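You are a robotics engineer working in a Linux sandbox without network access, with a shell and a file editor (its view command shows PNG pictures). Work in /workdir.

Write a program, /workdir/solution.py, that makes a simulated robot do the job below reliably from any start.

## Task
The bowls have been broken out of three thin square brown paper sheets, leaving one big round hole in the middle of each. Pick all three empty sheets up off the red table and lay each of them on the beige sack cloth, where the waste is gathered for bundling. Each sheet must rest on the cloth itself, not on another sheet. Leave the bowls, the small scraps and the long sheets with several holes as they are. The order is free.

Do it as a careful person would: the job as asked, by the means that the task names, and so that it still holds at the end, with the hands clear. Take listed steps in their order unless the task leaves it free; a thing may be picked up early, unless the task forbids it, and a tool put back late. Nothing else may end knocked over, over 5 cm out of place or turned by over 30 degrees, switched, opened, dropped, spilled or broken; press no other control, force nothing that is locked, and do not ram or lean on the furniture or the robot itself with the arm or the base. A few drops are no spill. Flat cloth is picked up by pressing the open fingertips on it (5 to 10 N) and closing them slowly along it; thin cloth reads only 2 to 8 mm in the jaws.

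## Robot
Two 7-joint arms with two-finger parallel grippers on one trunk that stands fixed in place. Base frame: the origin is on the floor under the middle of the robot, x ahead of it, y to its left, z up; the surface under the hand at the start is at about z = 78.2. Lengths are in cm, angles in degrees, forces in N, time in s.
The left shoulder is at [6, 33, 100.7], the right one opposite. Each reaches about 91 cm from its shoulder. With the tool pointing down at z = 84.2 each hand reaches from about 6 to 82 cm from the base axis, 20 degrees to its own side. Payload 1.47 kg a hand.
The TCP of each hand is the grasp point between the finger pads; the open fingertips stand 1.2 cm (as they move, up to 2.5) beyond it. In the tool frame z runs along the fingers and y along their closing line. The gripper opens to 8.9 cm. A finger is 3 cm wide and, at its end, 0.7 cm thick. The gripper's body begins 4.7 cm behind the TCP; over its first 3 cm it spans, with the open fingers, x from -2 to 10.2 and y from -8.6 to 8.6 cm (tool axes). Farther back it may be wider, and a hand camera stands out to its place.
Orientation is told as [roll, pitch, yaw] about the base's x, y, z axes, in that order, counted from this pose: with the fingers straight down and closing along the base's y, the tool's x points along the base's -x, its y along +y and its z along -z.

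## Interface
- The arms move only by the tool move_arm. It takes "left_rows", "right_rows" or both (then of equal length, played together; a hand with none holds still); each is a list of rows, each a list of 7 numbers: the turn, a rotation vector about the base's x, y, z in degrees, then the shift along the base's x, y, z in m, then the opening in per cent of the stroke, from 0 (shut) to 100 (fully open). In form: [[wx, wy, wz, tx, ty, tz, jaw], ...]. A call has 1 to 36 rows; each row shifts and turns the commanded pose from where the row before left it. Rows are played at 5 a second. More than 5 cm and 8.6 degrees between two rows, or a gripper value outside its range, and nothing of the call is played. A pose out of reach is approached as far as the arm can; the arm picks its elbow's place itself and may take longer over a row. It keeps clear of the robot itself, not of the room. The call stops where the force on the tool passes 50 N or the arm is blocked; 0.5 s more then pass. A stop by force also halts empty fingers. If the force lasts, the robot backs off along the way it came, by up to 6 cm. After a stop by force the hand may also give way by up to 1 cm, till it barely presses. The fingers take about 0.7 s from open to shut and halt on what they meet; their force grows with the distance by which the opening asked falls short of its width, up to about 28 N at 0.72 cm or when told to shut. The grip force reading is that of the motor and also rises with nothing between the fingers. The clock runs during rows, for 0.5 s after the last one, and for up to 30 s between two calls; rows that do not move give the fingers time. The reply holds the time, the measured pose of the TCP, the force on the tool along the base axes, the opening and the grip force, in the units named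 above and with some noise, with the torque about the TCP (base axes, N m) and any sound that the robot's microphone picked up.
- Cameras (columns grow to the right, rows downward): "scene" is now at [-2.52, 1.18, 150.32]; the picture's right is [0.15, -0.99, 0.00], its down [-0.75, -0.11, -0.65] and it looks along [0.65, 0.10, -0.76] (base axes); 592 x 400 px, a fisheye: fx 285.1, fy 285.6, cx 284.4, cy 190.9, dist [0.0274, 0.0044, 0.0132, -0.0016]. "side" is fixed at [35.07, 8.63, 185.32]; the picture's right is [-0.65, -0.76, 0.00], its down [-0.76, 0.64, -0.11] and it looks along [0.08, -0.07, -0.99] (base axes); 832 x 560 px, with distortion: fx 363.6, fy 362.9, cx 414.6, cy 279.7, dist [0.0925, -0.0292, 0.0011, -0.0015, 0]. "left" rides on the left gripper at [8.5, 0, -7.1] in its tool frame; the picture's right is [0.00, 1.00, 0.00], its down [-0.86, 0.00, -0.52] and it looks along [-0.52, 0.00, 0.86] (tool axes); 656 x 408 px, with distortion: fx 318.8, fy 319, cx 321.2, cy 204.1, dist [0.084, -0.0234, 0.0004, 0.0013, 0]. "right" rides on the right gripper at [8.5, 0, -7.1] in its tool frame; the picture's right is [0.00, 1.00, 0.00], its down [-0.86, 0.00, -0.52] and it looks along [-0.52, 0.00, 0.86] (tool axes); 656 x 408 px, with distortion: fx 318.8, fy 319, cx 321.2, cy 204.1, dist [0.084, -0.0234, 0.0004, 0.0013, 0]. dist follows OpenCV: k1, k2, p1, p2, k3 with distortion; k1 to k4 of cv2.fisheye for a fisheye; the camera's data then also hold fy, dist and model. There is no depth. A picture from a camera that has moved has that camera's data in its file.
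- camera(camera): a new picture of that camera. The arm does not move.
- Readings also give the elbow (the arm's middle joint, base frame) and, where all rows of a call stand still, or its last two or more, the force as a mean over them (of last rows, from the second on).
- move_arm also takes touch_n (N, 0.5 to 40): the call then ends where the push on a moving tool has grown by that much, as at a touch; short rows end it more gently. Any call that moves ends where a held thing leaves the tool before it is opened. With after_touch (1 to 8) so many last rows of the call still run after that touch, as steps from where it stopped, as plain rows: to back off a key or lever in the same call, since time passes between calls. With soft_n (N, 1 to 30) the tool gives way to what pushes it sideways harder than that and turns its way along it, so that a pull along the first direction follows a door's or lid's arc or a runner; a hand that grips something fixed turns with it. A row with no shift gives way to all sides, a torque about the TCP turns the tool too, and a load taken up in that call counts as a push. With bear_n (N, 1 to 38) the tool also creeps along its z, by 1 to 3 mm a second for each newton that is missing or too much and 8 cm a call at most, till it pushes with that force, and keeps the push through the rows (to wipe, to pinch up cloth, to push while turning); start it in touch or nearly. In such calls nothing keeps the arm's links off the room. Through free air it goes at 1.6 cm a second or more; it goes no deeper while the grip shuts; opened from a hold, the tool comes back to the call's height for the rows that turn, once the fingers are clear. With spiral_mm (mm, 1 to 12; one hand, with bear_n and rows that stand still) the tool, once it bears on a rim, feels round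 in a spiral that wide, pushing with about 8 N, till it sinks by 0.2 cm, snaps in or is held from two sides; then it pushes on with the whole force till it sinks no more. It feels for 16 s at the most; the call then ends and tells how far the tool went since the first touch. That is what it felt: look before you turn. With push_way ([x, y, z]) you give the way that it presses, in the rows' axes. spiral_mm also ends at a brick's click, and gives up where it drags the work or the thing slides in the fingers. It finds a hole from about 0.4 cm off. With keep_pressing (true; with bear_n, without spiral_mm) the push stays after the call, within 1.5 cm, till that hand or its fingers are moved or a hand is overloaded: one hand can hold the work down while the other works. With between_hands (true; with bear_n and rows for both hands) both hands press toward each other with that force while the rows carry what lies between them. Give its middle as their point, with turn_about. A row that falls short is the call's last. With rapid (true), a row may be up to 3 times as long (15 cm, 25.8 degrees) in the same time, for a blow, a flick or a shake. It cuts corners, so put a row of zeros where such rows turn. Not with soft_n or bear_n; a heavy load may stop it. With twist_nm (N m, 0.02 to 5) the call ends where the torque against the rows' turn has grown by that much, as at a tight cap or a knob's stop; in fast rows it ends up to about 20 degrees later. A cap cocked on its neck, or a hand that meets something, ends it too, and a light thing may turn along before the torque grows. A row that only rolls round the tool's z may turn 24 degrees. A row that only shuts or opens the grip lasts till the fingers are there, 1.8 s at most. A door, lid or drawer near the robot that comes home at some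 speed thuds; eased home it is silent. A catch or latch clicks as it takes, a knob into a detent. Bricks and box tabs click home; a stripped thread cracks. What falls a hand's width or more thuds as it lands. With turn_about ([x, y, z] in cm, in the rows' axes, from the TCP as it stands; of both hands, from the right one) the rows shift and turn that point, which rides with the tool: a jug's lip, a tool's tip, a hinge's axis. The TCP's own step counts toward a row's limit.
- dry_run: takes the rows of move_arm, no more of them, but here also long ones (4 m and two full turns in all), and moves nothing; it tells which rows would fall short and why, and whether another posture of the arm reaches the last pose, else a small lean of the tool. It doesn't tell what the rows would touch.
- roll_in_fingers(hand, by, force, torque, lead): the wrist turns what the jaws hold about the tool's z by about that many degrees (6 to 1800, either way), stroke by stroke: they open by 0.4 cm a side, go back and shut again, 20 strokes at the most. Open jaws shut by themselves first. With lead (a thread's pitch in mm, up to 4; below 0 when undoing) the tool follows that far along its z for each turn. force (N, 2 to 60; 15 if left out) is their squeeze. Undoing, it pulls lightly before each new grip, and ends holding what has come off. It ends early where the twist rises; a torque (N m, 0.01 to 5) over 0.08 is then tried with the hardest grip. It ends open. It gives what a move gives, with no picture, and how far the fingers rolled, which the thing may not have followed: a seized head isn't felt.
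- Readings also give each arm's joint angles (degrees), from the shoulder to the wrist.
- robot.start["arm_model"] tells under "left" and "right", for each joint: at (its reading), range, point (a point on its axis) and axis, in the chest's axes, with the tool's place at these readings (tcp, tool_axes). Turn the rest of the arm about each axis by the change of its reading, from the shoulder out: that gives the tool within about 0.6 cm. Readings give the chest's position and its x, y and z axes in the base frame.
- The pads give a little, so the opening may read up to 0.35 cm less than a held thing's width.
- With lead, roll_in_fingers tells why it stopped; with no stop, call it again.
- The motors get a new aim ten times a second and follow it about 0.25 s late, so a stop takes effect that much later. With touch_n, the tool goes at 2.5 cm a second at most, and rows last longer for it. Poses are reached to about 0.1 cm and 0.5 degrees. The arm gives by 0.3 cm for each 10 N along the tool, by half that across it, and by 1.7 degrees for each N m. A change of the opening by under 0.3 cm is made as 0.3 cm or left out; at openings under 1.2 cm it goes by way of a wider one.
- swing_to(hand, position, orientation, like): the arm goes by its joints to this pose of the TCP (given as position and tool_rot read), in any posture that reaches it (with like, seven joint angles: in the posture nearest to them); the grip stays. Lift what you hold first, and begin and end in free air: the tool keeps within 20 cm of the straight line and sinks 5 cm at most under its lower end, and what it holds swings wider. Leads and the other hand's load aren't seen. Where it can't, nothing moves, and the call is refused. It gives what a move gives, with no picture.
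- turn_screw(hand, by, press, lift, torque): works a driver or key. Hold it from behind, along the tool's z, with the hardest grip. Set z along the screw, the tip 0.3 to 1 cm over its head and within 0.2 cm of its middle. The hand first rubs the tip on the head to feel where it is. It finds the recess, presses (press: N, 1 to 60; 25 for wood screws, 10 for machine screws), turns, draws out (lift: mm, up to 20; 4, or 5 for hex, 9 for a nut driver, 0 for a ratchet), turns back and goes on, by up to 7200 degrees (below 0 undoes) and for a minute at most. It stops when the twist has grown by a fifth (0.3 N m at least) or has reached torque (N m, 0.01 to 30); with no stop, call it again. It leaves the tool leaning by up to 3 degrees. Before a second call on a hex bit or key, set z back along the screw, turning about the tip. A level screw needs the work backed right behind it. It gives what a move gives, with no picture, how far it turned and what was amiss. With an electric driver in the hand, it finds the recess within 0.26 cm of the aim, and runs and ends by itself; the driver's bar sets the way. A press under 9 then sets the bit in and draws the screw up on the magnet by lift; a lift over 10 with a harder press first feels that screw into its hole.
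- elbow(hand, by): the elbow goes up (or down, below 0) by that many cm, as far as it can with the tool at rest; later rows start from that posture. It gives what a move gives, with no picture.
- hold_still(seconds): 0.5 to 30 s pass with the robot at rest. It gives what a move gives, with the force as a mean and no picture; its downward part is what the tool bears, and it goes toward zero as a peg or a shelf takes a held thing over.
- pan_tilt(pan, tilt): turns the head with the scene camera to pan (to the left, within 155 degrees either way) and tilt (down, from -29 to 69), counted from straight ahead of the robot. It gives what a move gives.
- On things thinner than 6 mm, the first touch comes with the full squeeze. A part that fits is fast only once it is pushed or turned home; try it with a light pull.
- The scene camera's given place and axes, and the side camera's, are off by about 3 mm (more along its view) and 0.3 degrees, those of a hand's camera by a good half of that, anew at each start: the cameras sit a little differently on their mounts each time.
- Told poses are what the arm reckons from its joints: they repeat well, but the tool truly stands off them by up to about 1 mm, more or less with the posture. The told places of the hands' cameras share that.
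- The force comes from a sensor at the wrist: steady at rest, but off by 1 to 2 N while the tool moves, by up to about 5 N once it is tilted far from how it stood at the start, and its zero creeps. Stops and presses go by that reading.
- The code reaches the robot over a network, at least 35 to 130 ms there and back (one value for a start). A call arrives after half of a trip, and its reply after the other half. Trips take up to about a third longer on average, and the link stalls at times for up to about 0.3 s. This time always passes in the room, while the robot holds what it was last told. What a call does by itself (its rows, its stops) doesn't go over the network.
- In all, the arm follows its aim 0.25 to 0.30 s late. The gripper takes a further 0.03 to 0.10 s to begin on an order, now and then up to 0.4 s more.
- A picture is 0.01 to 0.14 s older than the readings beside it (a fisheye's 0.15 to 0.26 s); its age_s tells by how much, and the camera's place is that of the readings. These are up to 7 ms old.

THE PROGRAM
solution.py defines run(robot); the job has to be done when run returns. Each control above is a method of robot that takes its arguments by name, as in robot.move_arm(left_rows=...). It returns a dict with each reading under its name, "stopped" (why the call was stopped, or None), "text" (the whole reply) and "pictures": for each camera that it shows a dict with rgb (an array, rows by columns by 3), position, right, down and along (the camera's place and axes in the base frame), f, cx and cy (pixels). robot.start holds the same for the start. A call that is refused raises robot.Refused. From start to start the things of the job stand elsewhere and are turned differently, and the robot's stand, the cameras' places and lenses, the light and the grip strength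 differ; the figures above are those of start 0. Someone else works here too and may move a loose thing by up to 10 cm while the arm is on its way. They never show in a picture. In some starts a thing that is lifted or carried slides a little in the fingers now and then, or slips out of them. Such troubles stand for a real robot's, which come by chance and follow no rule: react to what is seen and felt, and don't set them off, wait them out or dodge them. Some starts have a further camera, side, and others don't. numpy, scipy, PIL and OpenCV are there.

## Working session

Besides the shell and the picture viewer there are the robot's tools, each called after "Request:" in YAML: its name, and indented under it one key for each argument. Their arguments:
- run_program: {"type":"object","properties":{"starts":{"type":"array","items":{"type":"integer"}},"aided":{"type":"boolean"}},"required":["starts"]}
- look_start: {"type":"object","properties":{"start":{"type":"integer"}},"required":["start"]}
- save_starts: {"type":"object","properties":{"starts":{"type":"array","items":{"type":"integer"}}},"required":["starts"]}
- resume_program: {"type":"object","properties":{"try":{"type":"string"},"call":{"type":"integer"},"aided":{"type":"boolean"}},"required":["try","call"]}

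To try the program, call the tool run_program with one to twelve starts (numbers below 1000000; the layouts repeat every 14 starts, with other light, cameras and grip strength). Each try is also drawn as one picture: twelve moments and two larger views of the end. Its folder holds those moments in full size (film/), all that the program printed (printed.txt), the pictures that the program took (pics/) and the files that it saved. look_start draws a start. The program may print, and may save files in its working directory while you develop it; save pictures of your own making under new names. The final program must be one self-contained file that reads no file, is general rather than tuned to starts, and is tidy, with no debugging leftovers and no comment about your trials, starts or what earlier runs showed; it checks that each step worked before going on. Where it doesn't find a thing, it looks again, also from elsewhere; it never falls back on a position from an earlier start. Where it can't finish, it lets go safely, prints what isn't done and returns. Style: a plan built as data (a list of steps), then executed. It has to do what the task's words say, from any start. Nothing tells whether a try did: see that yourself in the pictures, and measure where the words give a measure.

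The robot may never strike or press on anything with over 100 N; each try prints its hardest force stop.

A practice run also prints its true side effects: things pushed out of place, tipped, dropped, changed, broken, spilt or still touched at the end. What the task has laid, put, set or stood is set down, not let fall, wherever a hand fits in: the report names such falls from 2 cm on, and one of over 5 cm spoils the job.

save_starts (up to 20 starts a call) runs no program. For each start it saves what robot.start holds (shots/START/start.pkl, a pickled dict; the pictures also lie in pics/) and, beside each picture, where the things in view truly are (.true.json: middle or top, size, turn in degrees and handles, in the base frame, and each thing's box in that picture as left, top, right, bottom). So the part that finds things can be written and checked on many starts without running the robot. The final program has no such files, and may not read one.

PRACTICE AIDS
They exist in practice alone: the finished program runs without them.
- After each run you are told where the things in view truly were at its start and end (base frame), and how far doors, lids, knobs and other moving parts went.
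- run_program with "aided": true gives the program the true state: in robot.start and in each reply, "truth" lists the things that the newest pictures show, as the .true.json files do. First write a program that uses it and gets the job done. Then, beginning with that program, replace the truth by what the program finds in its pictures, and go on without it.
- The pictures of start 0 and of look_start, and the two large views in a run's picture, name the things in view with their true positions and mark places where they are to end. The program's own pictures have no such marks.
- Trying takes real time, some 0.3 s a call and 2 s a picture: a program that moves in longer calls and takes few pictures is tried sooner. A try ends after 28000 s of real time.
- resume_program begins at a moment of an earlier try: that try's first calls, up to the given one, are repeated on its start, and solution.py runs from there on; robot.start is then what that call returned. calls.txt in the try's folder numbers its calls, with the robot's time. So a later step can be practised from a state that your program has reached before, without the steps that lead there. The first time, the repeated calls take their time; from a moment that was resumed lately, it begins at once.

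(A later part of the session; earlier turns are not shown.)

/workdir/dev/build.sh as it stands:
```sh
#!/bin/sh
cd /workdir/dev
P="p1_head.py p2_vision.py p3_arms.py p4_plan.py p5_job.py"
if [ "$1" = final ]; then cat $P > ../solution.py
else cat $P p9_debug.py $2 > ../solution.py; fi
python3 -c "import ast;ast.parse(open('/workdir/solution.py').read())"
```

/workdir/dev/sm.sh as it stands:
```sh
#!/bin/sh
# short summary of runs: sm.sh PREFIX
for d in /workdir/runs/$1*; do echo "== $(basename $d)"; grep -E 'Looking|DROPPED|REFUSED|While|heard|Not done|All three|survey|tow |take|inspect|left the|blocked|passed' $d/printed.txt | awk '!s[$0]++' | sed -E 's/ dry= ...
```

Request:
run_program:
  starts: [7,8,9,10,11,12,13]
  aided: true

```text
start 7: the program ran to its end; ended at 350 s after 180 calls; force stops 0; side effects: none; picture: runs/046_start7/film.png
truly, at the start (base frame, cm): pressed paper sheet middle [37.8, 30.3, 78.5], turned -31.0 degrees; sack cloth middle [80.7, -30.9, 79.0], its own corners [[69.3, 0.0, 78.3], [54.2, -44.8, 78.5], [91.3, -62.5, 79.4], [107.5, -14.9, 78.8]], 94% lying open; pressed paper sheet middle [38.7, -10.1, 78.4], turned -152.0 degrees; pressed paper sheet middle [42.8, -42.8, 78.5], turned 78.0 degrees; paper offcut middle [61.3, 16.8, 78.7], turned -89.0 degrees; paper offcut middle [64.6, 14.4, 78.5], turned -86.0 degrees; paper offcut middle [60.2, 22.3, 78.5], turned -90.0 degrees; paper offcut middle [65.1, 18.7, 78.7], turned -90.0 degrees; long paper trimming middle [63.6, 21.0, 79.2], its own corners [[56.8, 26.6, 79.0], [60.0, 22.0, 79.6], [71.0, 16.0, 78.5], [57.9, 27.5, 78.9]], 100% lying open; paper offcut middle [62.4, 23.0, 78.7], turned -90.0 degrees; paper offcut middle [63.4, 22.4,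 78.9], turned -89.0 degrees; paper offcut middle [62.0, 26.6, 80.9], turned -99.0 degrees; paper offcut middle [61.6, 27.9, 78.4], turned -90.0 degrees; paper offcut middle [70.4, 21.3, 80.6], turned -90.0 degrees; long paper trimming middle [74.6, 27.7, 81.6], its own corners [[73.2, 34.4, 80.7], [70.4, 23.7, 81.7], [76.2, 22.4, 82.0], [75.9, 31.2, 81.4]], 100% lying open; foil paper bowl middle [70.9, 31.2, 79.9], turned -60.0 degrees
truly, at the end (base frame, cm): pressed paper sheet middle [86.9, -45.4, 79.8], turned -107.0 degrees; sack cloth middle [80.6, -31.0, 78.8], its own corners [[69.5, 0.1, 78.3], [53.6, -45.8, 78.5], [91.3, -62.5, 79.0], [107.7, -14.8, 78.8]], 96% lying open; pressed paper sheet middle [67.4, -37.1, 80.4], turned 160.0 degrees; pressed paper sheet middle [80.2, -18.6, 80.1], turned 72.0 degrees; kitchen scale tare button middle [34.4, 63.5, 80.1], slid to -0.0 (shut 0.0, open 0.2); kitchen scale middle [43.0, 69.0, 79.1], turned -90.0 degrees
truly, parts that move: kitchen scale tare button slides from 0 (shut) to 2 (open) mm: -0 at the start, -0 to -0 on the way, -0 at the end
                                                                                                                                                                                                                                                                                                                                                                                                                                                                                                                                                                                                                                                                                                                                                                                                                                                                                                                                                                                                                                                                                                                                                                                                                                                                                                                   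                                                                                                                                                                                                                                                                                                                                                                                                                                                                                                                                                                                                                                                                                                                                                                                                                                                                                                                                                                                                                                                                                                                                                                                                                               
All three sheets lie on the cloth, side by side.

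start 8: the program ran to its end; ended at 318 s after 162 calls; force stops 0; side effects: none; picture: runs/046_start8/film.png
truly, at the start (base frame, cm): pressed paper sheet middle [33.6, 22.9, 78.5], turned -158.0 degrees; sack cloth middle [75.7, -25.9, 79.0], its own corners [[64.3, 5.0, 78.3], [49.2, -39.8, 78.5], [86.3, -57.5, 79.4], [102.5, -9.9, 78.8]], 94% lying open; pressed paper sheet middle [37.2, -1.9, 78.4], turned 74.0 degrees; pressed paper sheet middle [36.2, -37.8, 78.5], turned 14.0 degrees; mobile phone middle [71.7, -62.8, 78.6], turned -114.0 degrees; paper offcut middle [56.3, 21.8, 78.7], turned -89.0 degrees; paper offcut middle [59.6, 19.4, 78.5], turned -86.0 degrees; paper offcut middle [60.1, 23.7, 78.7], turned -90.0 degrees; paper offcut middle [55.2, 27.3, 78.5], turned -90.0 degrees; long paper trimming middle [58.6, 26.0, 79.2], its own corners [[51.8, 31.6, 79.0], [55.0, 27.0, 79.6], [66.0, 21.0, 78.5], [52.9, 32.5, 78.9]], 100% lying open; large carrier bag middle [37.5, -75.7, 78.2], its own corners [[25.5, -60.0, 78.2], [25.5, -92.0, 78.2], [49.5, -92.0, 78.2], [49.5, -60.0, 78.4]], 100% lying open; paper offcut middle [58.4, 27.4, 78.9], turned -89.0 degrees; paper offcut middle [57.4, 28.0, 78.7], turned -90.0 degrees; earphone cord middle [70.7, -72.5, 78.3]; paper offcut middle [57.0, 31.6, 80.9], turned -99.0 degrees; paper offcut middle [65.4, 26.3, 80.6], turned -90.0 degrees
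truly, at the end (base frame, cm): pressed paper sheet middle [80.8, -40.5, 80.0], turned 162.0 degrees; sack cloth middle [75.6, -25.9, 78.9], its own corners [[64.6, 5.2, 78.3], [48.8, -40.5, 78.5], [86.3, -57.5, 79.1], [102.7, -9.9, 78.8]], 95% lying open; pressed paper sheet middle [61.0, -32.6, 80.6], turned 71.0 degrees; pressed paper sheet middle [74.1, -13.8, 80.3], turned -19.0 degrees; kitchen scale tare button middle [29.4, 68.5, 80.1], slid to -0.0 (shut 0.0, open 0.2); kitchen scale middle [38.0, 74.0, 79.1], turned -90.0 degrees
truly, parts that move: kitchen scale tare button slides from 0 (shut) to 2 (open) mm: -0 at the start, -0 to -0 on the way, -0 at the end
                                                                                                                                                                                                                                                                                                                                                                                                                                                                                                                                                                                                                                                                                                                                                                                                                                                                                                                                                                                                                                                                                                                                                                                                                                                                                                                                                                                                                                                                                                                                                                                                                                                                                                                                                                               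                                                                                                                                                                                                                                                                                                                                                                                                                                                                                                                                                                                                                                                                                                                                                                   
All three sheets lie on the cloth, side by side.

start 9: the program ran to its end; ended at 343 s after 177 calls; force stops 0; side effects: none; picture: runs/046_start9/film.png
truly, at the start (base frame, cm): pressed paper sheet middle [39.5, 17.0, 78.5], turned 91.0 degrees; sack cloth middle [80.7, -30.9, 79.0], its own corners [[69.3, 0.1, 78.3], [54.2, -44.8, 78.5], [91.3, -62.5, 79.4], [107.5, -14.9, 78.8]], 94% lying open; pressed paper sheet middle [39.5, -6.9, 78.4], turned -90.0 degrees; pressed paper sheet middle [36.6, -33.6, 78.5], turned 94.0 degrees; paper offcut middle [61.3, 16.8, 78.7], turned -89.0 degrees; paper offcut middle [64.6, 14.5, 78.5], turned -86.0 degrees; paper offcut middle [65.1, 18.7, 78.7], turned -90.0 degrees; long paper trimming middle [63.6, 21.0, 79.2], its own corners [[56.8, 26.6, 79.0], [60.0, 22.0, 79.6], [71.0, 16.0, 78.5], [57.9, 27.5, 78.9]], 100% lying open; paper offcut middle [60.2, 22.3, 78.5], turned -90.0 degrees; paper offcut middle [63.4, 22.4, 78.9], turned -89.0 degrees; paper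 offcut middle [62.3, 23.0, 78.7], turned -90.0 degrees; paper offcut middle [62.0, 26.6, 80.9], turned -99.0 degrees; paper offcut middle [70.4, 21.3, 80.6], turned -90.0 degrees; paper offcut middle [61.6, 27.9, 78.4], turned -90.0 degrees; long paper trimming middle [74.6, 27.7, 81.6], its own corners [[73.1, 34.4, 80.7], [70.4, 23.7, 81.7], [76.2, 22.4, 82.0], [75.9, 31.3, 81.4]], 100% lying open; foil paper bowl middle [70.9, 31.2, 79.9], turned -60.0 degrees
truly, at the end (base frame, cm): pressed paper sheet middle [86.3, -45.7, 79.8], turned 72.0 degrees; sack cloth middle [80.5, -31.0, 78.8], its own corners [[69.5, 0.2, 78.3], [53.5, -46.0, 78.5], [91.2, -62.5, 79.0], [107.7, -14.9, 78.8]], 96% lying open; pressed paper sheet middle [67.3, -37.4, 80.4], turned -108.0 degrees; pressed paper sheet middle [80.1, -18.8, 80.0], turned 71.0 degrees; kitchen scale middle [43.0, 69.0, 79.1], turned -90.0 degrees
                                                                                                                                                                                                                                                                                                                                                                                                                                                                                                                                                                                                                                                                                                                                                                                                                                                                                                                                                                                                                                                                                                                                                                                                                                                                                                                                                                                                                                                                                                                            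                                                                                                                                                                                                                                                                                                                                                                                                                                                                                                                                                                                                                                                                                                                                                                                                                                                                                                                                                                                                                      
All three sheets lie on the cloth, side by side.

start 10: the program ran to its end; ended at 353 s after 186 calls; force stops 0; side effects: none; picture: runs/046_start10/film.png
truly, at the start (base frame, cm): pressed paper sheet middle [33.9, 34.1, 78.5], turned -123.0 degrees; sack cloth middle [75.7, -25.9, 79.0], its own corners [[64.3, 5.0, 78.3], [49.2, -39.8, 78.5], [86.3, -57.5, 79.4], [102.5, -9.9, 78.8]], 94% lying open; pressed paper sheet middle [38.9, 4.2, 78.4], turned 179.0 degrees; pressed paper sheet middle [39.1, -34.7, 78.5], turned -177.0 degrees; paper offcut middle [56.3, 21.8, 78.7], turned -89.0 degrees; paper offcut middle [59.6, 19.4, 78.5], turned -86.0 degrees; paper offcut middle [60.1, 23.7, 78.7], turned -90.0 degrees; paper offcut middle [55.2, 27.3, 78.5],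 turned -90.0 degrees; long paper trimming middle [58.6, 26.0, 79.2], its own corners [[51.8, 31.6, 79.0], [55.0, 27.0, 79.6], [66.0, 21.0, 78.5], [52.9, 32.5, 78.9]], 100% lying open; paper offcut middle [58.4, 27.4, 78.9], turned -89.0 degrees; paper offcut middle [57.4, 28.0, 78.7], turned -90.0 degrees; paper offcut middle [57.0, 31.6, 80.9], turned -99.0 degrees; paper offcut middle [65.4, 26.3, 80.6], turned -90.0 degrees; paper offcut middle [56.6, 32.9, 78.4], turned -90.0 degrees
truly, at the end (base frame, cm): pressed paper sheet middle [62.4, -31.7, 80.5], turned 159.0 degrees; sack cloth middle [75.5, -26.0, 78.8], its own corners [[64.4, 5.1, 78.3], [48.6, -40.8, 78.5], [86.2, -57.6, 79.0], [102.6, -9.9, 78.8]], 96% lying open; pressed paper sheet middle [81.1, -41.3, 79.9], turned 163.0 degrees; pressed paper sheet middle [74.2, -14.4, 80.3], turned 162.0 degrees; kitchen scale tare button middle [29.4, 68.5, 80.1], slid to -0.0 (shut 0.0, open 0.2); kitchen scale middle [38.0, 74.0, 79.1], turned -90.0 degrees
truly, parts that move: kitchen scale tare button slides from 0 (shut) to 2 (open) mm: -0 at the start, -0 to -0 on the way, -0 at the end
                                                                                                                                                                                                                                                                                                                                                                                                                                                                                                                                                                                                                                                                                                                                                                                                                                                                                                                                                                                                                                                                                                                                                                                                                                                                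                                                                                                                                                                                                                                                                                                                                                                                                                                                                                                                                                                                                                                                                                                                                                                                                                                                                                                                                                                                                                                                                                                                                                                                                                                                                                  
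All three sheets lie on the cloth, side by side.

start 11: the program ran to its end; ended at 352 s after 169 calls; force stops 0; side effects: none; picture: runs/046_start11/film.png
truly, at the start (base frame, cm): pressed paper sheet middle [37.4, 37.6, 78.5], turned -16.0 degrees; sack cloth middle [80.7, -25.9, 79.0], its own corners [[69.3, 5.0, 78.3], [54.2, -39.8, 78.5], [91.3, -57.5, 79.4], [107.5, -9.9, 78.8]], 94% lying open; pressed paper sheet middle [39.0, 4.4, 78.4], turned 147.0 degrees; pressed paper sheet middle [41.0, -35.1, 78.5], turned -116.0 degrees; paper offcut middle [61.3, 21.8, 78.7], turned -89.0 degrees; paper offcut middle [60.2, 27.3, 78.5], turned -90.0 degrees; paper offcut middle [64.6, 19.4, 78.5], turned -86.0 degrees; long paper trimming middle [63.6, 26.0, 79.2], its own corners [[56.8, 31.6, 79.0], [60.0, 27.0, 79.6], [71.0, 21.0, 78.5], [57.9, 32.5, 78.9]], 100% lying open; paper offcut middle [65.1, 23.7, 78.7], turned -90.0 degrees; paper offcut middle [62.4, 28.0, 78.7], turned -90.0 degrees; paper offcut middle [63.4, 27.4, 78.9], turned -89.0 degrees; paper offcut middle [62.0, 31.6, 80.9], turned -99.0 degrees; paper offcut middle [61.6, 32.9, 78.4], turned -90.0 degrees; paper offcut middle [70.4, 26.3, 80.6], turned -90.0 degrees; foil paper bowl middle [70.9, 36.2, 79.9], turned -60.0 degrees; long paper trimming middle [74.6, 32.7, 81.6], its own corners [[73.2, 39.4, 80.7], [70.4, 28.7, 81.7], [76.2, 27.4, 82.0], [75.9, 36.2, 81.4]], 100% lying open
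truly, at the end (base frame, cm): pressed paper sheet middle [66.2, -32.9, 80.6], turned -18.0 degrees; sack cloth middle [80.6, -25.9, 78.9], its own corners [[69.4, 5.1, 78.3], [53.8, -40.4, 78.5], [91.2, -57.5, 79.1], [107.6, -9.9, 78.8]], 95% lying open; pressed paper sheet middle [86.7, -40.6, 80.0], turned 77.0 degrees; pressed paper sheet middle [79.0, -14.2, 80.4], turned -109.0 degrees; kitchen scale tare button middle [34.4, 68.5, 80.1], slid to -0.0 (shut 0.0, open 0.2); kitchen scale middle [43.0, 74.0, 79.1], turned -90.0 degrees
truly, parts that move: kitchen scale tare button slides from 0 (shut) to 2 (open) mm: -0 at the start, -0 to -0 on the way, -0 at the end
                                                                                                                                                                                                                                                                                                                                                                                                                                                                                                                                                                                                                                                                                                                                                                                                                                                                                                                                                                                                                                                                                                                                                                                                                                                                                                                                                                                                                                                                                                                                                                                                                                                                                                                                                                              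                                                                                                                                                                                                                                                                                                                                                                                                                                                                                                                                                                                                                                                                                                                                                                    
All three sheets lie on the cloth, side by side.

start 12: the program ran to its end; ended at 338 s after 168 calls; force stops 0; side effects: none; picture: runs/046_start12/film.png
truly, at the start (base frame, cm): pressed paper sheet middle [41.3, 24.5, 78.5], turned 14.0 degrees; sack cloth middle [80.7, -30.9, 79.0], its own corners [[69.3, 0.1, 78.3], [54.2, -44.8, 78.5], [91.3, -62.5, 79.4], [107.5, -14.9, 78.8]], 94% lying open; pressed paper sheet middle [41.0, -12.9, 78.4], turned 25.0 degrees; pressed paper sheet middle [37.8, -50.3, 78.5], turned -106.0 degrees; paper offcut middle [61.3, 16.8, 78.7], turned -89.0 degrees; paper offcut middle [64.6, 14.5, 78.5], turned -86.0 degrees; paper offcut middle [65.1, 18.7, 78.7], turned -90.0 degrees; paper offcut middle [60.2, 22.3, 78.5], turned -90.0 degrees; long paper trimming middle [63.6, 21.0, 79.2], its own corners [[56.8, 26.6, 79.0], [60.0, 22.0, 79.6], [71.0, 16.0, 78.5], [57.9, 27.5, 78.9]], 100% lying open; paper offcut middle [63.4, 22.4, 78.9], turned -89.0 degrees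; paper offcut middle [62.3, 23.0, 78.7], turned -90.0 degrees; paper offcut middle [62.0, 26.6, 80.9], turned -99.0 degrees; paper offcut middle [70.4, 21.3, 80.6], turned -90.0 degrees; paper offcut middle [61.6, 27.9, 78.4], turned -90.0 degrees; long paper trimming middle [74.6, 27.7, 81.6], its own corners [[73.1, 34.4, 80.7], [70.4, 23.7, 81.7], [76.2, 22.4, 82.0], [75.9, 31.3, 81.4]], 100% lying open; foil paper bowl middle [70.9, 31.2, 79.9], turned -60.0 degrees
truly, at the end (base frame, cm): pressed paper sheet middle [86.4, -45.8, 79.8], turned -17.0 degrees; sack cloth middle [80.4, -31.0, 78.8], its own corners [[69.4, 0.1, 78.3], [53.4, -46.1, 78.5], [91.2, -62.5, 79.0], [107.7, -14.9, 78.8]], 96% lying open; pressed paper sheet middle [67.9, -37.6, 80.3], turned -19.0 degrees; pressed paper sheet middle [80.1, -19.5, 80.0], turned -106.0 degrees; kitchen scale tare button middle [34.4, 63.5, 80.1], slid to -0.0 (shut 0.0, open 0.2); kitchen scale middle [43.0, 69.0, 79.1], turned -90.0 degrees
truly, parts that move: kitchen scale tare button slides from 0 (shut) to 2 (open) mm: -0 at the start, -0 to -0 on the way, -0 at the end
                                                                                                                                                                                                                                                                                                                                                                                                                                                                                                                                                                                                                                                                                                                                                                                                                                                                                                                                                                                                                                                                                                                                                                                                                                                                                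                                                                                                                                                                                                                                                                                                                                                                                                                                                                                                                                                                                                                                                                                                                                                                                                                                                                                                                                                                                                                                                                                                                                                                                                                                                                  
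All three sheets lie on the cloth, side by side.

start 13: the program ran to its end; ended at 331 s after 168 calls; force stops 0; side effects: none; picture: runs/046_start13/film.png
truly, at the start (base frame, cm): pressed paper sheet middle [35.5, 29.2, 78.5], turned 103.0 degrees; sack cloth middle [75.7, -30.9, 79.0], its own corners [[64.3, 0.0, 78.3], [49.2, -44.8, 78.5], [86.3, -62.5, 79.4], [102.5, -14.9, 78.8]], 94% lying open; pressed paper sheet middle [33.7, 3.0, 78.4], turned 123.0 degrees; pressed paper sheet middle [32.3, -32.2, 78.5], turned 75.0 degrees; paper offcut middle [56.3, 16.8, 78.7], turned -89.0 degrees; paper offcut middle [59.6, 14.4, 78.5], turned -86.0 degrees; paper offcut middle [55.2, 22.3, 78.5], turned -90.0 degrees; paper offcut middle [60.1, 18.7, 78.7], turned -90.0 degrees; long paper trimming middle [58.6, 21.0, 79.2], its own corners [[51.8, 26.6, 79.0], [55.0, 22.0, 79.6], [66.0, 16.0, 78.5], [52.9, 27.5, 78.9]], 100% lying open; paper offcut middle [57.4, 23.0, 78.7], turned -90.0 degrees; paper offcut middle [58.4, 22.4, 78.9], turned -89.0 degrees; paper offcut middle [57.0, 26.6, 80.9], turned -99.0 degrees; paper offcut middle [65.4, 21.3, 80.6], turned -90.0 degrees; paper offcut middle [56.6, 27.9, 78.4], turned -90.0 degrees
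truly, at the end (base frame, cm): pressed paper sheet middle [62.1, -37.5, 80.5], turned 73.0 degrees; sack cloth middle [75.5, -31.0, 78.8], its own corners [[64.4, 0.1, 78.3], [48.6, -45.7, 78.5], [86.2, -62.5, 79.0], [102.6, -14.9, 78.8]], 96% lying open; pressed paper sheet middle [81.2, -45.6, 79.9], turned 70.0 degrees; pressed paper sheet middle [75.0, -18.7, 80.2], turned 70.0 degrees; kitchen scale middle [38.0, 69.0, 79.1], turned -90.0 degrees
truly, parts that move: kitchen scale tare button slides from 0 (shut) to 2 (open) mm: -0 at the start, -0 to -0 on the way, -0 at the end
                                                                                                                                                                                                                                                                                                                                                                                                                                                                                                                                                                                                                                                                                                                                                                                                                                                                                                                                                                                                                                                                                                                                                                                                                                                                                                                                                                                                                                                                                                                                                                                                                                                                                                                                                                                                                                                                        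                                                                                                                                                                                                                                                                                                                                                                                                                                                                                                                                                                                                                                                                          
All three sheets lie on the cloth, side by side.
```

```bash
cd /workdir/dev; ls ../runs | tail -8; ./sm.sh 046 110 | grep -v ' tow $' | grep -v inspect; grep -l 'TRUTH' ../solution.py
```

```text
045_start6
046_start10
046_start11
046_start12
046_start13
046_start7
046_start8
046_start9
== 046_start10
  10.8 survey laid [] gaps [] margins []
  94.4 take H(8.2,0.0,-3) az 0 w 0.11
 120.6 survey laid [P(81.1,-41.7,80.0 y-18)] gaps [] margins [0.1]
 197.3 take H(8.8,0.0,20) az 34 w 0.2
 220.5 survey laid [P(62.1,-31.9,80.0 y-21) P(80.6,-41.2,80.0 y-18)] gaps [2.5] margins [1.0, 1.1]
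 328.8 take H(8.3,0.0,-10) az 25 w 0.11
 352.7 survey laid [P(62.1,-32.0,80.0 y-21) P(74.0,-14.6,80.0 y-18) P(80.6,-41.4,80.0 y-18)] gaps [2.5, 2.6, 5
All three sheets lie on the cloth, side by side.
== 046_start11
  12.1 survey laid [] gaps [] margins []
  90.6 take H(8.9,0.0,22) az 35 w 0.16
 118.0 survey laid [P(87.7,-40.9,80.0 y-13)] gaps [] margins [-1.9]
 216.1 take H(8.3,0.0,-10) az 0 w 0.13
 241.5 survey laid [P(66.5,-33.1,80.0 y-19) P(87.1,-40.7,80.0 y-12)] gaps [3.4] margins [0.4, -1.4]
 326.2 take H(8.4,0.0,-12) az 0 w 0.13
 351.5 survey laid [P(66.4,-33.1,80.0 y-19) P(79.1,-14.2,80.0 y-18) P(86.9,-40.7,80.0 y-11)] gaps [4.3, 3.1, 5
All three sheets lie on the cloth, side by side.
== 046_start12
  15.8 survey laid [] gaps [] margins []
  78.3 take H(8.2,0.0,-2) az 15 w 0.13
 106.2 survey laid [P(86.6,-45.5,80.0 y-19)] gaps [] margins [0.1]
 192.4 take H(8.3,0.0,8) az 14 w 0.13
 216.1 survey laid [P(68.2,-37.4,80.0 y-20) P(86.3,-45.4,80.0 y-18)] gaps [1.8] margins [1.7, 1.1]
 313.7 take H(8.5,0.0,-14) az 0 w 0.13
 338.1 survey laid [P(68.1,-37.5,80.0 y-21) P(80.1,-19.3,80.0 y-16) P(86.3,-45.3,80.0 y-18)] gaps [2.9, 1.7, 5
All three sheets lie on the cloth, side by side.
== 046_start13
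  11.7 survey laid [] gaps [] margins []
  68.3 take H(8.2,0.0,4) az 25 w 0.12
  94.8 survey laid [P(80.6,-45.4,80.0 y-20)] gaps [] margins [2.3]
 186.9 take H(8.2,0.0,-0) az 10 w 0.52
 211.7 survey laid [P(62.4,-37.6,80.0 y-17) P(81.7,-45.7,80.0 y-20)] gaps [3.0] margins [0.7, 0.4]
 306.2 take H(8.6,0.0,-16) az 0 w 0.12
 330.8 survey laid [P(62.3,-37.7,80.0 y-17) P(75.2,-18.9,80.0 y-20) P(81.1,-45.5,80.0 y-19)] gaps [3.9, 2.3, 5
All three sheets lie on the cloth, side by side.
== 046_start7
  10.1 survey laid [] gaps [] margins []
  90.4 take H(9.0,0.0,23) az 34 w 0.2
 116.7 survey laid [P(87.8,-45.3,80.0 y-14)] gaps [] margins [-1.2]
 188.7 take H(8.2,-2.0,-1) az 30 w 0.16
 214.9 survey laid [P(67.7,-36.9,80.0 y-21) P(87.1,-45.0,80.0 y-15)] gaps [2.6] margins [1.1, -0.0]
 325.6 take H(8.6,0.0,-17) az 0 w 0.12
 350.3 survey laid [P(80.4,-18.3,80.0 y-18) P(67.7,-36.9,80.0 y-20) P(87.1,-45.0,80.0 y-15)] gaps [3.9, 6.1, 2
All three sheets lie on the cloth, side by side.
== 046_start8
  15.8 survey laid [] gaps [] margins []
  91.6 take H(8.2,0.0,-2) az 20 w 0.11
 119.9 survey laid [P(81.1,-40.4,80.0 y-17)] gaps [] margins [-0.3]
 175.2 take H(8.3,-1.0,-15) az 0 w 0.11
 199.2 survey laid [P(61.0,-32.4,80.0 y-19) P(80.5,-40.1,80.0 y-18)] gaps [3.2] margins [0.1, 0.3]
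 292.9 take H(8.4,0.0,-10) az 0 w 0.11
 318.0 survey laid [P(73.6,-13.6,80.0 y-19) P(60.9,-32.5,80.0 y-18) P(80.3,-40.1,80.0 y-18)] gaps [4.3, 5.4, 3
All three sheets lie on the cloth, side by side.
== 046_start9
  15.5 survey laid [] gaps [] margins []
  88.9 take H(8.2,0.0,1) az 0 w 0.1
 115.8 survey laid [P(85.8,-45.8,80.0 y-15)] gaps [] margins [0.4]
 185.6 take H(8.2,0.0,-4) az 0 w 0.1
 211.5 survey laid [P(67.0,-37.6,80.0 y-18) P(85.6,-45.6,80.0 y-16)] gaps [2.2] margins [0.8, 1.0]
 319.2 take H(8.2,0.0,-0) az 0 w 0.1
 342.8 survey laid [P(79.7,-19.1,80.0 y-20) P(67.0,-37.7,80.0 y-17) P(85.6,-45.7,80.0 y-16)] gaps [3.8, 5.7, 2
All three sheets lie on the cloth, side by side.
../solution.py
```

```bash
cd /workdir/runs; for d in 046_start*; do echo "== $d"; grep -v '^      \. ' $d/printed.txt | grep -v TRUTH | awk '/look_down/{l=$0} / take /{print l}' | awk '!s[$0]++' | cut -c1-100; done; grep -h -i -E 'thud|heard|sound' 04[56]_start*/printed.txt | head
```

```text
== 046_start10
  79.4 look_down [] ->  P(27.5,9.3,78.5 y-3 t0) edge 24.40 table 78.22 dry=0
 179.3 look_down [] ->  P(27.8,12.2,78.5 y-35 t0) edge 24.43 table 78.22 dry=2
 313.7 look_down [] ->  P(27.6,11.7,78.5 y15 t0) edge 24.40 table 78.22 dry=4
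== 046_start11
  73.6 look_down [] ->  P(32.9,12.1,78.5 y-33 t0) edge 29.45 table 78.21 dry=0
 196.2 look_down [] ->  P(32.5,12.4,78.5 y-10 t0) edge 29.36 table 78.21 dry=2
 309.3 look_down [] ->  P(32.5,11.7,78.5 y-12 t0) edge 29.44 table 78.21 dry=4
== 046_start12
  60.2 look_down [] ->  P(33.6,11.8,78.5 y13 t0) edge 29.57 table 78.24 dry=0
 177.1 look_down [] ->  P(33.7,12.3,78.5 y23 t0) edge 29.55 table 78.24 dry=2
 299.3 look_down [] ->  P(33.2,11.6,78.5 y-14 t0) edge 29.52 table 78.24 dry=4
== 046_start13
  53.1 look_down [] ->  P(28.0,2.4,78.5 y29 t0) edge 24.55 table 78.20 dry=0
 166.7 look_down [] ->  P(27.7,12.0,78.5 y10 t0) edge 24.40 table 78.20 dry=2
 291.0 look_down [] ->  P(27.8,11.8,78.5 y-16 t0) edge 24.54 table 78.20 dry=4
== 046_start7
  70.9 look_down [] ->  P(32.4,15.3,78.5 y-32 t0) edge 29.29 table 78.23 dry=0
 174.6 look_down [] ->  P(33.6,12.5,78.5 y29 t0) edge 29.45 table 78.23 dry=2
 311.2 look_down [] ->  P(32.8,12.7,78.5 y-17 t0) edge 29.44 table 78.23 dry=4
== 046_start8
  72.5 look_down [] ->  P(28.0,20.0,78.5 y18 t0) edge 24.57 table 78.22 dry=0
 159.9 look_down [] ->  P(27.3,12.1,78.5 y-15 t0) edge 24.19 table 78.22 dry=2
 277.8 look_down [] ->  P(27.2,12.4,78.5 y-10 t0) edge 24.15 table 78.22 dry=6
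== 046_start9
  70.7 look_down [] ->  P(33.4,14.0,78.5 y1 t0) edge 29.40 table 78.20 dry=0
 170.9 look_down [] ->  P(32.6,12.1,78.5 y-4 t0) edge 29.39 table 78.20 dry=2
 304.8 look_down [] ->  P(32.5,12.1,78.5 y-0 t0) edge 29.41 table 78.20 dry=4
```

```bash
cd /workdir/dev; ./build.sh final; cp ../solution.py final_v3.py; wc -l ../solution.py; awk 'length>100{print FILENAME": "FNR": "length}' ../solution.py; grep -n -i -E 'truth|debug|start ?[0-9]|trial|earlier|open\(|import' ../solution.py; python3 -m pyflakes ../solution.py 2>&1 | head; python3 - <<'E'
import re,ast
s=open('/workdir/solution.py').read()
t=ast.parse(s)
names=set()
for n in ast.walk(t):
    if isinstance(n,(ast.FunctionDef,ast.ClassDef)): names.add(n.name)
for n in t.body:
    if isinstance(n,ast.Assign):
        for x in ast.walk(n.targets[0]):
            if isinstance(x,ast.Name): names.add(x.id)
for n in sorted(names):
    if len(re.findall(r'\b'+n+r'\b',s))<2: print('once:',n)
E
grep -n -B2 -A1 '^# -----' ../solution.py | cut -c1-60
```

```text
1047 ../solution.py
7:from dataclasses import dataclass
9:import cv2
10:import numpy as np
11:from scipy import ndimage
12:from scipy.optimize import least_squares
13:from scipy.spatial.transform import Rotation
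python3.13: No module named pyflakes
once: run
59-
60-
61:# -------------------------------------------------------
62-
--
320-
321-
322:# ------------------------------------------------------
323-
--
464-
465-
466:# ------------------------------------------------------
467-
--
646-
647-
648:# ------------------------------------------------------
649-
```

Request:
run_program:
  starts: [5600,5601,5602,5603,5604,5605,5606]

```text
start 5600: the program ran to its end; ended at 313 s after 162 calls; force stops 0; side effects: none; picture: runs/047_start5600/film.png
truly, at the start (base frame, cm): pressed paper sheet middle [36.5, 29.0, 78.5], turned -10.0 degrees; sack cloth middle [80.7, -20.9, 79.0], its own corners [[69.3, 10.0, 78.3], [54.2, -34.8, 78.5], [91.3, -52.5, 79.4], [107.5, -4.9, 78.8]], 94% lying open; pressed paper sheet middle [37.7, 7.7, 78.4], turned -177.0 degrees; pressed paper sheet middle [40.8, -17.6, 78.5], turned 107.0 degrees; paper offcut middle [61.3, 26.8, 78.7], turned -89.0 degrees; paper offcut middle [64.6, 24.4, 78.5], turned -86.0 degrees; paper offcut middle [60.2, 32.3, 78.5], turned -90.0 degrees; paper offcut middle [65.1, 28.7, 78.7], turned -90.0 degrees; long paper trimming middle [63.6, 31.0, 79.2], its own corners [[56.8, 36.6, 79.0], [60.0, 32.0, 79.6], [71.0, 26.0, 78.5], [57.9, 37.5, 78.9]], 100% lying open; paper offcut middle [62.4, 33.0, 78.7], turned -90.0 degrees; paper offcut middle [63.4, 32.4, 78.9], turned -89.0 degrees; paper offcut middle [62.0, 36.6, 80.9], turned -99.0 degrees; paper offcut middle [70.4, 31.3, 80.6], turned -90.0 degrees; paper offcut middle [61.6, 37.9, 78.4], turned -90.0 degrees
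truly, at the end (base frame, cm): pressed paper sheet middle [67.0, -27.2, 80.4], turned -20.0 degrees; sack cloth middle [80.5, -21.0, 78.8], its own corners [[69.5, 10.1, 78.3], [53.5, -35.9, 78.5], [91.2, -52.5, 79.0], [107.7, -4.9, 78.8]], 96% lying open; pressed paper sheet middle [86.2, -34.9, 79.8], turned 164.0 degrees; pressed paper sheet middle [79.6, -8.1, 80.0], turned 72.0 degrees; kitchen scale tare button middle [34.4, 73.5, 80.1], slid to -0.0 (shut 0.0, open 0.2); kitchen scale middle [43.0, 79.0, 79.1], turned -90.0 degrees
truly, parts that move: kitchen scale tare button slides from 0 (shut) to 2 (open) mm: -0 at the start, -0 to -0 on the way, -0 at the end
All three sheets lie on the cloth, side by side.

start 5601: the program ran to its end; ended at 353 s after 185 calls; force stops 0; side effects: none; picture: runs/047_start5601/film.png
truly, at the start (base frame, cm): pressed paper sheet middle [33.8, 31.7, 78.5], turned 104.0 degrees; sack cloth middle [75.7, -25.9, 79.0], its own corners [[64.3, 5.1, 78.3], [49.2, -39.8, 78.5], [86.3, -57.5, 79.4], [102.5, -9.9, 78.8]], 94% lying open; pressed paper sheet middle [33.0, 2.6, 78.4], turned -79.0 degrees; pressed paper sheet middle [35.4, -47.0, 78.5], turned -60.0 degrees; paper offcut middle [56.3, 21.8, 78.7], turned -89.0 degrees; paper offcut middle [59.6, 19.5, 78.5], turned -86.0 degrees; paper offcut middle [60.1, 23.7, 78.7], turned -90.0 degrees; paper offcut middle [55.2, 27.3, 78.5], turned -90.0 degrees; long paper trimming middle [58.6, 26.0, 79.2], its own corners [[51.8, 31.6, 79.0], [55.0, 27.0, 79.6], [66.0, 21.0, 78.5], [52.9, 32.5, 78.9]], 100% lying open; paper offcut middle [58.4, 27.4, 78.9], turned -89.0 degrees; paper offcut middle [57.3, 28.0, 78.7], turned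 -90.0 degrees; paper offcut middle [57.0, 31.6, 80.9], turned -99.0 degrees; paper offcut middle [65.4, 26.3, 80.6], turned -90.0 degrees; paper offcut middle [56.6, 32.9, 78.4], turned -90.0 degrees; long paper trimming middle [69.6, 32.7, 81.6], its own corners [[68.1, 39.4, 80.7], [65.4, 28.7, 81.7], [71.2, 27.4, 82.0], [70.9, 36.3, 81.4]], 100% lying open; foil paper bowl middle [65.9, 36.2, 79.9], turned -60.0 degrees
truly, at the end (base frame, cm): pressed paper sheet middle [61.5, -33.5, 80.6], turned 71.0 degrees; sack cloth middle [75.5, -26.0, 78.8], its own corners [[64.5, 5.1, 78.3], [48.7, -40.6, 78.5], [86.2, -57.5, 79.0], [102.6, -9.9, 78.8]], 96% lying open; pressed paper sheet middle [81.1, -41.6, 79.9], turned -107.0 degrees; pressed paper sheet middle [74.7, -14.7, 80.2], turned -108.0 degrees; kitchen scale tare button middle [29.4, 68.5, 80.1], slid to -0.0 (shut 0.0, open 0.2); kitchen scale middle [38.0, 74.0, 79.1], turned -90.0 degrees
truly, parts that move: kitchen scale tare button slides from 0 (shut) to 2 (open) mm: -0 at the start, -0 to -0 on the way, -0 at the end
All three sheets lie on the cloth, side by side.

start 5602: the program ran to its end; ended at 329 s after 164 calls; force stops 0; side effects: none; picture: runs/047_start5602/film.png
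truly, at the start (base frame, cm): pressed paper sheet middle [37.0, 16.5, 78.5], turned 91.0 degrees; sack cloth middle [80.7, -30.9, 79.0], its own corners [[69.3, 0.0, 78.3], [54.2, -44.8, 78.5], [91.3, -62.5, 79.4], [107.5, -14.9, 78.8]], 94% lying open; pressed paper sheet middle [39.5, -6.9, 78.4], turned -90.0 degrees; pressed paper sheet middle [39.7, -38.5, 78.5], turned -92.0 degrees; paper offcut middle [61.3, 16.8, 78.7], turned -89.0 degrees; paper offcut middle [64.6, 14.4, 78.5], turned -86.0 degrees; paper offcut middle [60.2, 22.3, 78.5], turned -90.0 degrees; paper offcut middle [65.1, 18.7, 78.7], turned -90.0 degrees; long paper trimming middle [63.6, 21.0, 79.2], its own corners [[56.8, 26.6, 79.0], [60.0, 22.0, 79.6], [71.0, 16.0, 78.5], [57.9, 27.5, 78.9]], 100% lying open; paper offcut middle [62.4, 23.0, 78.7], turned -90.0 degrees; paper offcut middle [63.4, 22.4, 78.9], turned -89.0 degrees; paper offcut middle [62.0, 26.6, 80.9], turned -99.0 degrees
truly, at the end (base frame, cm): pressed paper sheet middle [86.3, -45.9, 79.8], turned 71.0 degrees; sack cloth middle [80.6, -30.9, 78.8], its own corners [[69.5, 0.2, 78.3], [53.6, -45.7, 78.5], [91.3, -62.5, 78.9], [107.8, -14.9, 78.8]], 96% lying open; pressed paper sheet middle [67.5, -37.7, 80.4], turned -108.0 degrees; pressed paper sheet middle [80.0, -18.8, 80.1], turned -107.0 degrees; kitchen scale tare button middle [34.4, 63.5, 80.1], slid to -0.0 (shut 0.0, open 0.2); kitchen scale middle [43.0, 69.0, 79.1], turned -90.0 degrees
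truly, parts that move: kitchen scale tare button slides from 0 (shut) to 2 (open) mm: -0 at the start, -0 to -0 on the way, -0 at the end
Looking again: the sheet has moved
All three sheets lie on the cloth, side by side.

start 5603: the program ran to its end; ended at 323 s after 168 calls; force stops 0; side effects: none; picture: runs/047_start5603/film.png
truly, at the start (base frame, cm): pressed paper sheet middle [39.0, 35.5, 78.5], turned -35.0 degrees; sack cloth middle [80.7, -25.9, 79.0], its own corners [[69.3, 5.0, 78.3], [54.2, -39.8, 78.5], [91.3, -57.5, 79.4], [107.5, -9.9, 78.8]], 94% lying open; pressed paper sheet middle [40.6, 0.3, 78.4], turned -56.0 degrees; pressed paper sheet middle [41.5, -27.2, 78.5], turned -46.0 degrees; paper offcut middle [61.3, 21.8, 78.7], turned -89.0 degrees; paper offcut middle [64.6, 19.4, 78.5], turned -86.0 degrees; paper offcut middle [60.2, 27.3, 78.5], turned -90.0 degrees; paper offcut middle [65.1, 23.7, 78.7], turned -90.0 degrees; long paper trimming middle [63.6, 26.0, 79.2], its own corners [[56.8, 31.6, 79.0], [60.0, 27.0, 79.6], [71.0, 21.0, 78.5], [57.9, 32.5, 78.9]], 100% lying open; paper offcut middle [62.4, 28.0, 78.7], turned -90.0 degrees; paper offcut middle [63.4, 27.4, 78.9], turned -89.0 degrees; paper offcut middle [62.0, 31.6, 80.9], turned -99.0 degrees; paper offcut middle [70.4, 26.3, 80.6], turned -90.0 degrees; paper offcut middle [61.6, 32.9, 78.4], turned -90.0 degrees; long paper trimming middle [74.6, 32.7, 81.6], its own corners [[73.2, 39.4, 80.7], [70.4, 28.7, 81.7], [76.2, 27.4, 82.0], [75.9, 36.2, 81.4]], 100% lying open; foil paper bowl middle [70.9, 36.2, 79.9], turned -60.0 degrees
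truly, at the end (base frame, cm): pressed paper sheet middle [67.4, -32.2, 80.4], turned -110.0 degrees; sack cloth middle [80.5, -26.0, 78.8], its own corners [[69.4, 5.1, 78.3], [53.5, -40.9, 78.5], [91.2, -57.6, 78.9], [107.6, -9.9, 78.8]], 96% lying open; pressed paper sheet middle [86.7, -40.8, 79.8], turned -107.0 degrees; pressed paper sheet middle [80.0, -14.2, 80.2], turned -108.0 degrees; kitchen scale tare button middle [34.4, 68.5, 80.1], slid to -0.0 (shut 0.0, open 0.2); kitchen scale middle [43.0, 74.0, 79.1], turned -90.0 degrees
truly, parts that move: kitchen scale tare button slides from 0 (shut) to 2 (open) mm: -0 at the start, -0 to -0 on the way, -0 at the end
All three sheets lie on the cloth, side by side.

start 5604: the program ran to its end; ended at 333 s after 169 calls; force stops 0; side effects: none; picture: runs/047_start5604/film.png
truly, at the start (base frame, cm): pressed paper sheet middle [40.3, 27.3, 78.5], turned 98.0 degrees; sack cloth middle [80.7, -30.9, 79.0], its own corners [[69.3, 0.0, 78.3], [54.2, -44.8, 78.5], [91.3, -62.5, 79.4], [107.5, -14.9, 78.8]], 94% lying open; pressed paper sheet middle [39.5, -6.9, 78.4], turned -90.0 degrees; pressed paper sheet middle [43.5, -27.5, 78.5], turned -86.0 degrees; paper offcut middle [61.3, 16.8, 78.7], turned -89.0 degrees; paper offcut middle [60.2, 22.3, 78.5], turned -90.0 degrees; paper offcut middle [64.6, 14.4, 78.5], turned -86.0 degrees; long paper trimming middle [63.6, 21.0, 79.2], its own corners [[56.8, 26.6, 79.0], [60.0, 22.0, 79.6], [71.0, 16.0, 78.5], [57.9, 27.5, 78.9]], 100% lying open; paper offcut middle [62.4, 23.0, 78.7], turned -90.0 degrees; paper offcut middle [65.1, 18.7, 78.7], turned -90.0 degrees; paper offcut middle [62.0, 26.6, 80.9], turned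 -99.0 degrees; paper offcut middle [63.4, 22.4, 78.9], turned -89.0 degrees; paper offcut middle [61.6, 27.9, 78.4], turned -90.0 degrees; paper offcut middle [70.4, 21.3, 80.6], turned -90.0 degrees
truly, at the end (base frame, cm): pressed paper sheet middle [85.4, -46.1, 80.1], turned 72.0 degrees; sack cloth middle [80.6, -31.0, 78.9], its own corners [[69.4, 0.1, 78.3], [53.8, -45.5, 78.5], [91.3, -62.5, 79.1], [107.6, -14.9, 78.8]], 95% lying open; pressed paper sheet middle [65.0, -38.4, 80.6], turned -104.0 degrees; pressed paper sheet middle [79.1, -19.0, 80.3], turned -106.0 degrees; kitchen scale middle [43.0, 69.0, 79.1], turned -90.0 degrees
All three sheets lie on the cloth, side by side.

start 5605: the program ran to its end; ended at 322 s after 165 calls; force stops 0; side effects: none; picture: runs/047_start5605/film.png
truly, at the start (base frame, cm): pressed paper sheet middle [35.9, 25.0, 78.5], turned -97.0 degrees; sack cloth middle [75.7, -25.9, 79.0], its own corners [[64.3, 5.0, 78.3], [49.2, -39.8, 78.5], [86.3, -57.5, 79.4], [102.5, -9.9, 78.8]], 94% lying open; pressed paper sheet middle [35.5, -4.7, 78.4], turned -122.0 degrees; pressed paper sheet middle [36.8, -33.9, 78.5], turned 168.0 degrees; paper offcut middle [56.3, 21.8, 78.7], turned -89.0 degrees; paper offcut middle [59.6, 19.4, 78.5], turned -86.0 degrees; mobile phone middle [71.7, -62.8, 78.6], turned -114.0 degrees; paper offcut middle [60.1, 23.7, 78.7], turned -90.0 degrees; paper offcut middle [55.2, 27.3, 78.5], turned -90.0 degrees; long paper trimming middle [58.6, 26.0, 79.2], its own corners [[51.8, 31.6, 79.0], [55.0, 27.0, 79.6], [66.0, 21.0, 78.5], [52.9, 32.5, 78.9]], 100% lying open; paper offcut middle [58.4, 27.4, 78.9], turned -89.0 degrees; paper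 offcut middle [57.4, 28.0, 78.7], turned -90.0 degrees; paper offcut middle [57.0, 31.6, 80.9], turned -99.0 degrees; paper offcut middle [65.4, 26.3, 80.6], turned -90.0 degrees; earphone plug middle [78.1, -67.0, 78.6], turned -114.0 degrees; paper offcut middle [56.6, 32.9, 78.4], turned -90.0 degrees
truly, at the end (base frame, cm): pressed paper sheet middle [81.6, -41.1, 79.9], turned -107.0 degrees; sack cloth middle [75.5, -26.0, 78.8], its own corners [[64.4, 5.1, 78.3], [48.6, -40.8, 78.5], [86.2, -57.5, 79.0], [102.6, -9.9, 78.8]], 96% lying open; pressed paper sheet middle [62.6, -32.7, 80.4], turned 160.0 degrees; pressed paper sheet middle [74.6, -14.2, 80.2], turned 162.0 degrees; kitchen scale middle [38.0, 74.0, 79.1], turned -90.0 degrees
truly, parts that move: kitchen scale tare button slides from 0 (shut) to 2 (open) mm: -0 at the start, -0 to -0 on the way, -0 at the end
All three sheets lie on the cloth, side by side.

start 5606: the program ran to its end; ended at 356 s after 186 calls; force stops 0; side effects: none; picture: runs/047_start5606/film.png
truly, at the start (base frame, cm): pressed paper sheet middle [39.3, 20.0, 78.5], turned -90.0 degrees; sack cloth middle [80.7, -25.9, 79.0], its own corners [[69.3, 5.0, 78.3], [54.2, -39.8, 78.5], [91.3, -57.5, 79.4], [107.5, -9.9, 78.8]], 94% lying open; pressed paper sheet middle [37.8, -4.3, 78.4], turned 171.0 degrees; pressed paper sheet middle [39.2, -41.3, 78.5], turned 170.0 degrees; paper offcut middle [61.3, 21.8, 78.7], turned -89.0 degrees; paper offcut middle [64.6, 19.4, 78.5], turned -86.0 degrees; paper offcut middle [65.1, 23.7, 78.7], turned -90.0 degrees; paper offcut middle [60.2, 27.3, 78.5], turned -90.0 degrees
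truly, at the end (base frame, cm): pressed paper sheet middle [86.1, -41.0, 79.9], turned -109.0 degrees; sack cloth middle [80.5, -26.0, 78.9], its own corners [[69.4, 5.1, 78.3], [53.7, -40.5, 78.5], [91.2, -57.5, 78.9], [107.6, -9.9, 78.8]], 96% lying open; pressed paper sheet middle [67.3, -32.9, 80.5], turned 163.0 degrees; pressed paper sheet middle [78.5, -14.1, 80.3], turned 161.0 degrees; kitchen scale middle [43.0, 74.0, 79.1], turned -90.0 degrees
truly, parts that move: kitchen scale tare button slides from 0 (shut) to 2 (open) mm: -0 at the start, -0 to -0 on the way, -0 at the end
All three sheets lie on the cloth, side by side.
```

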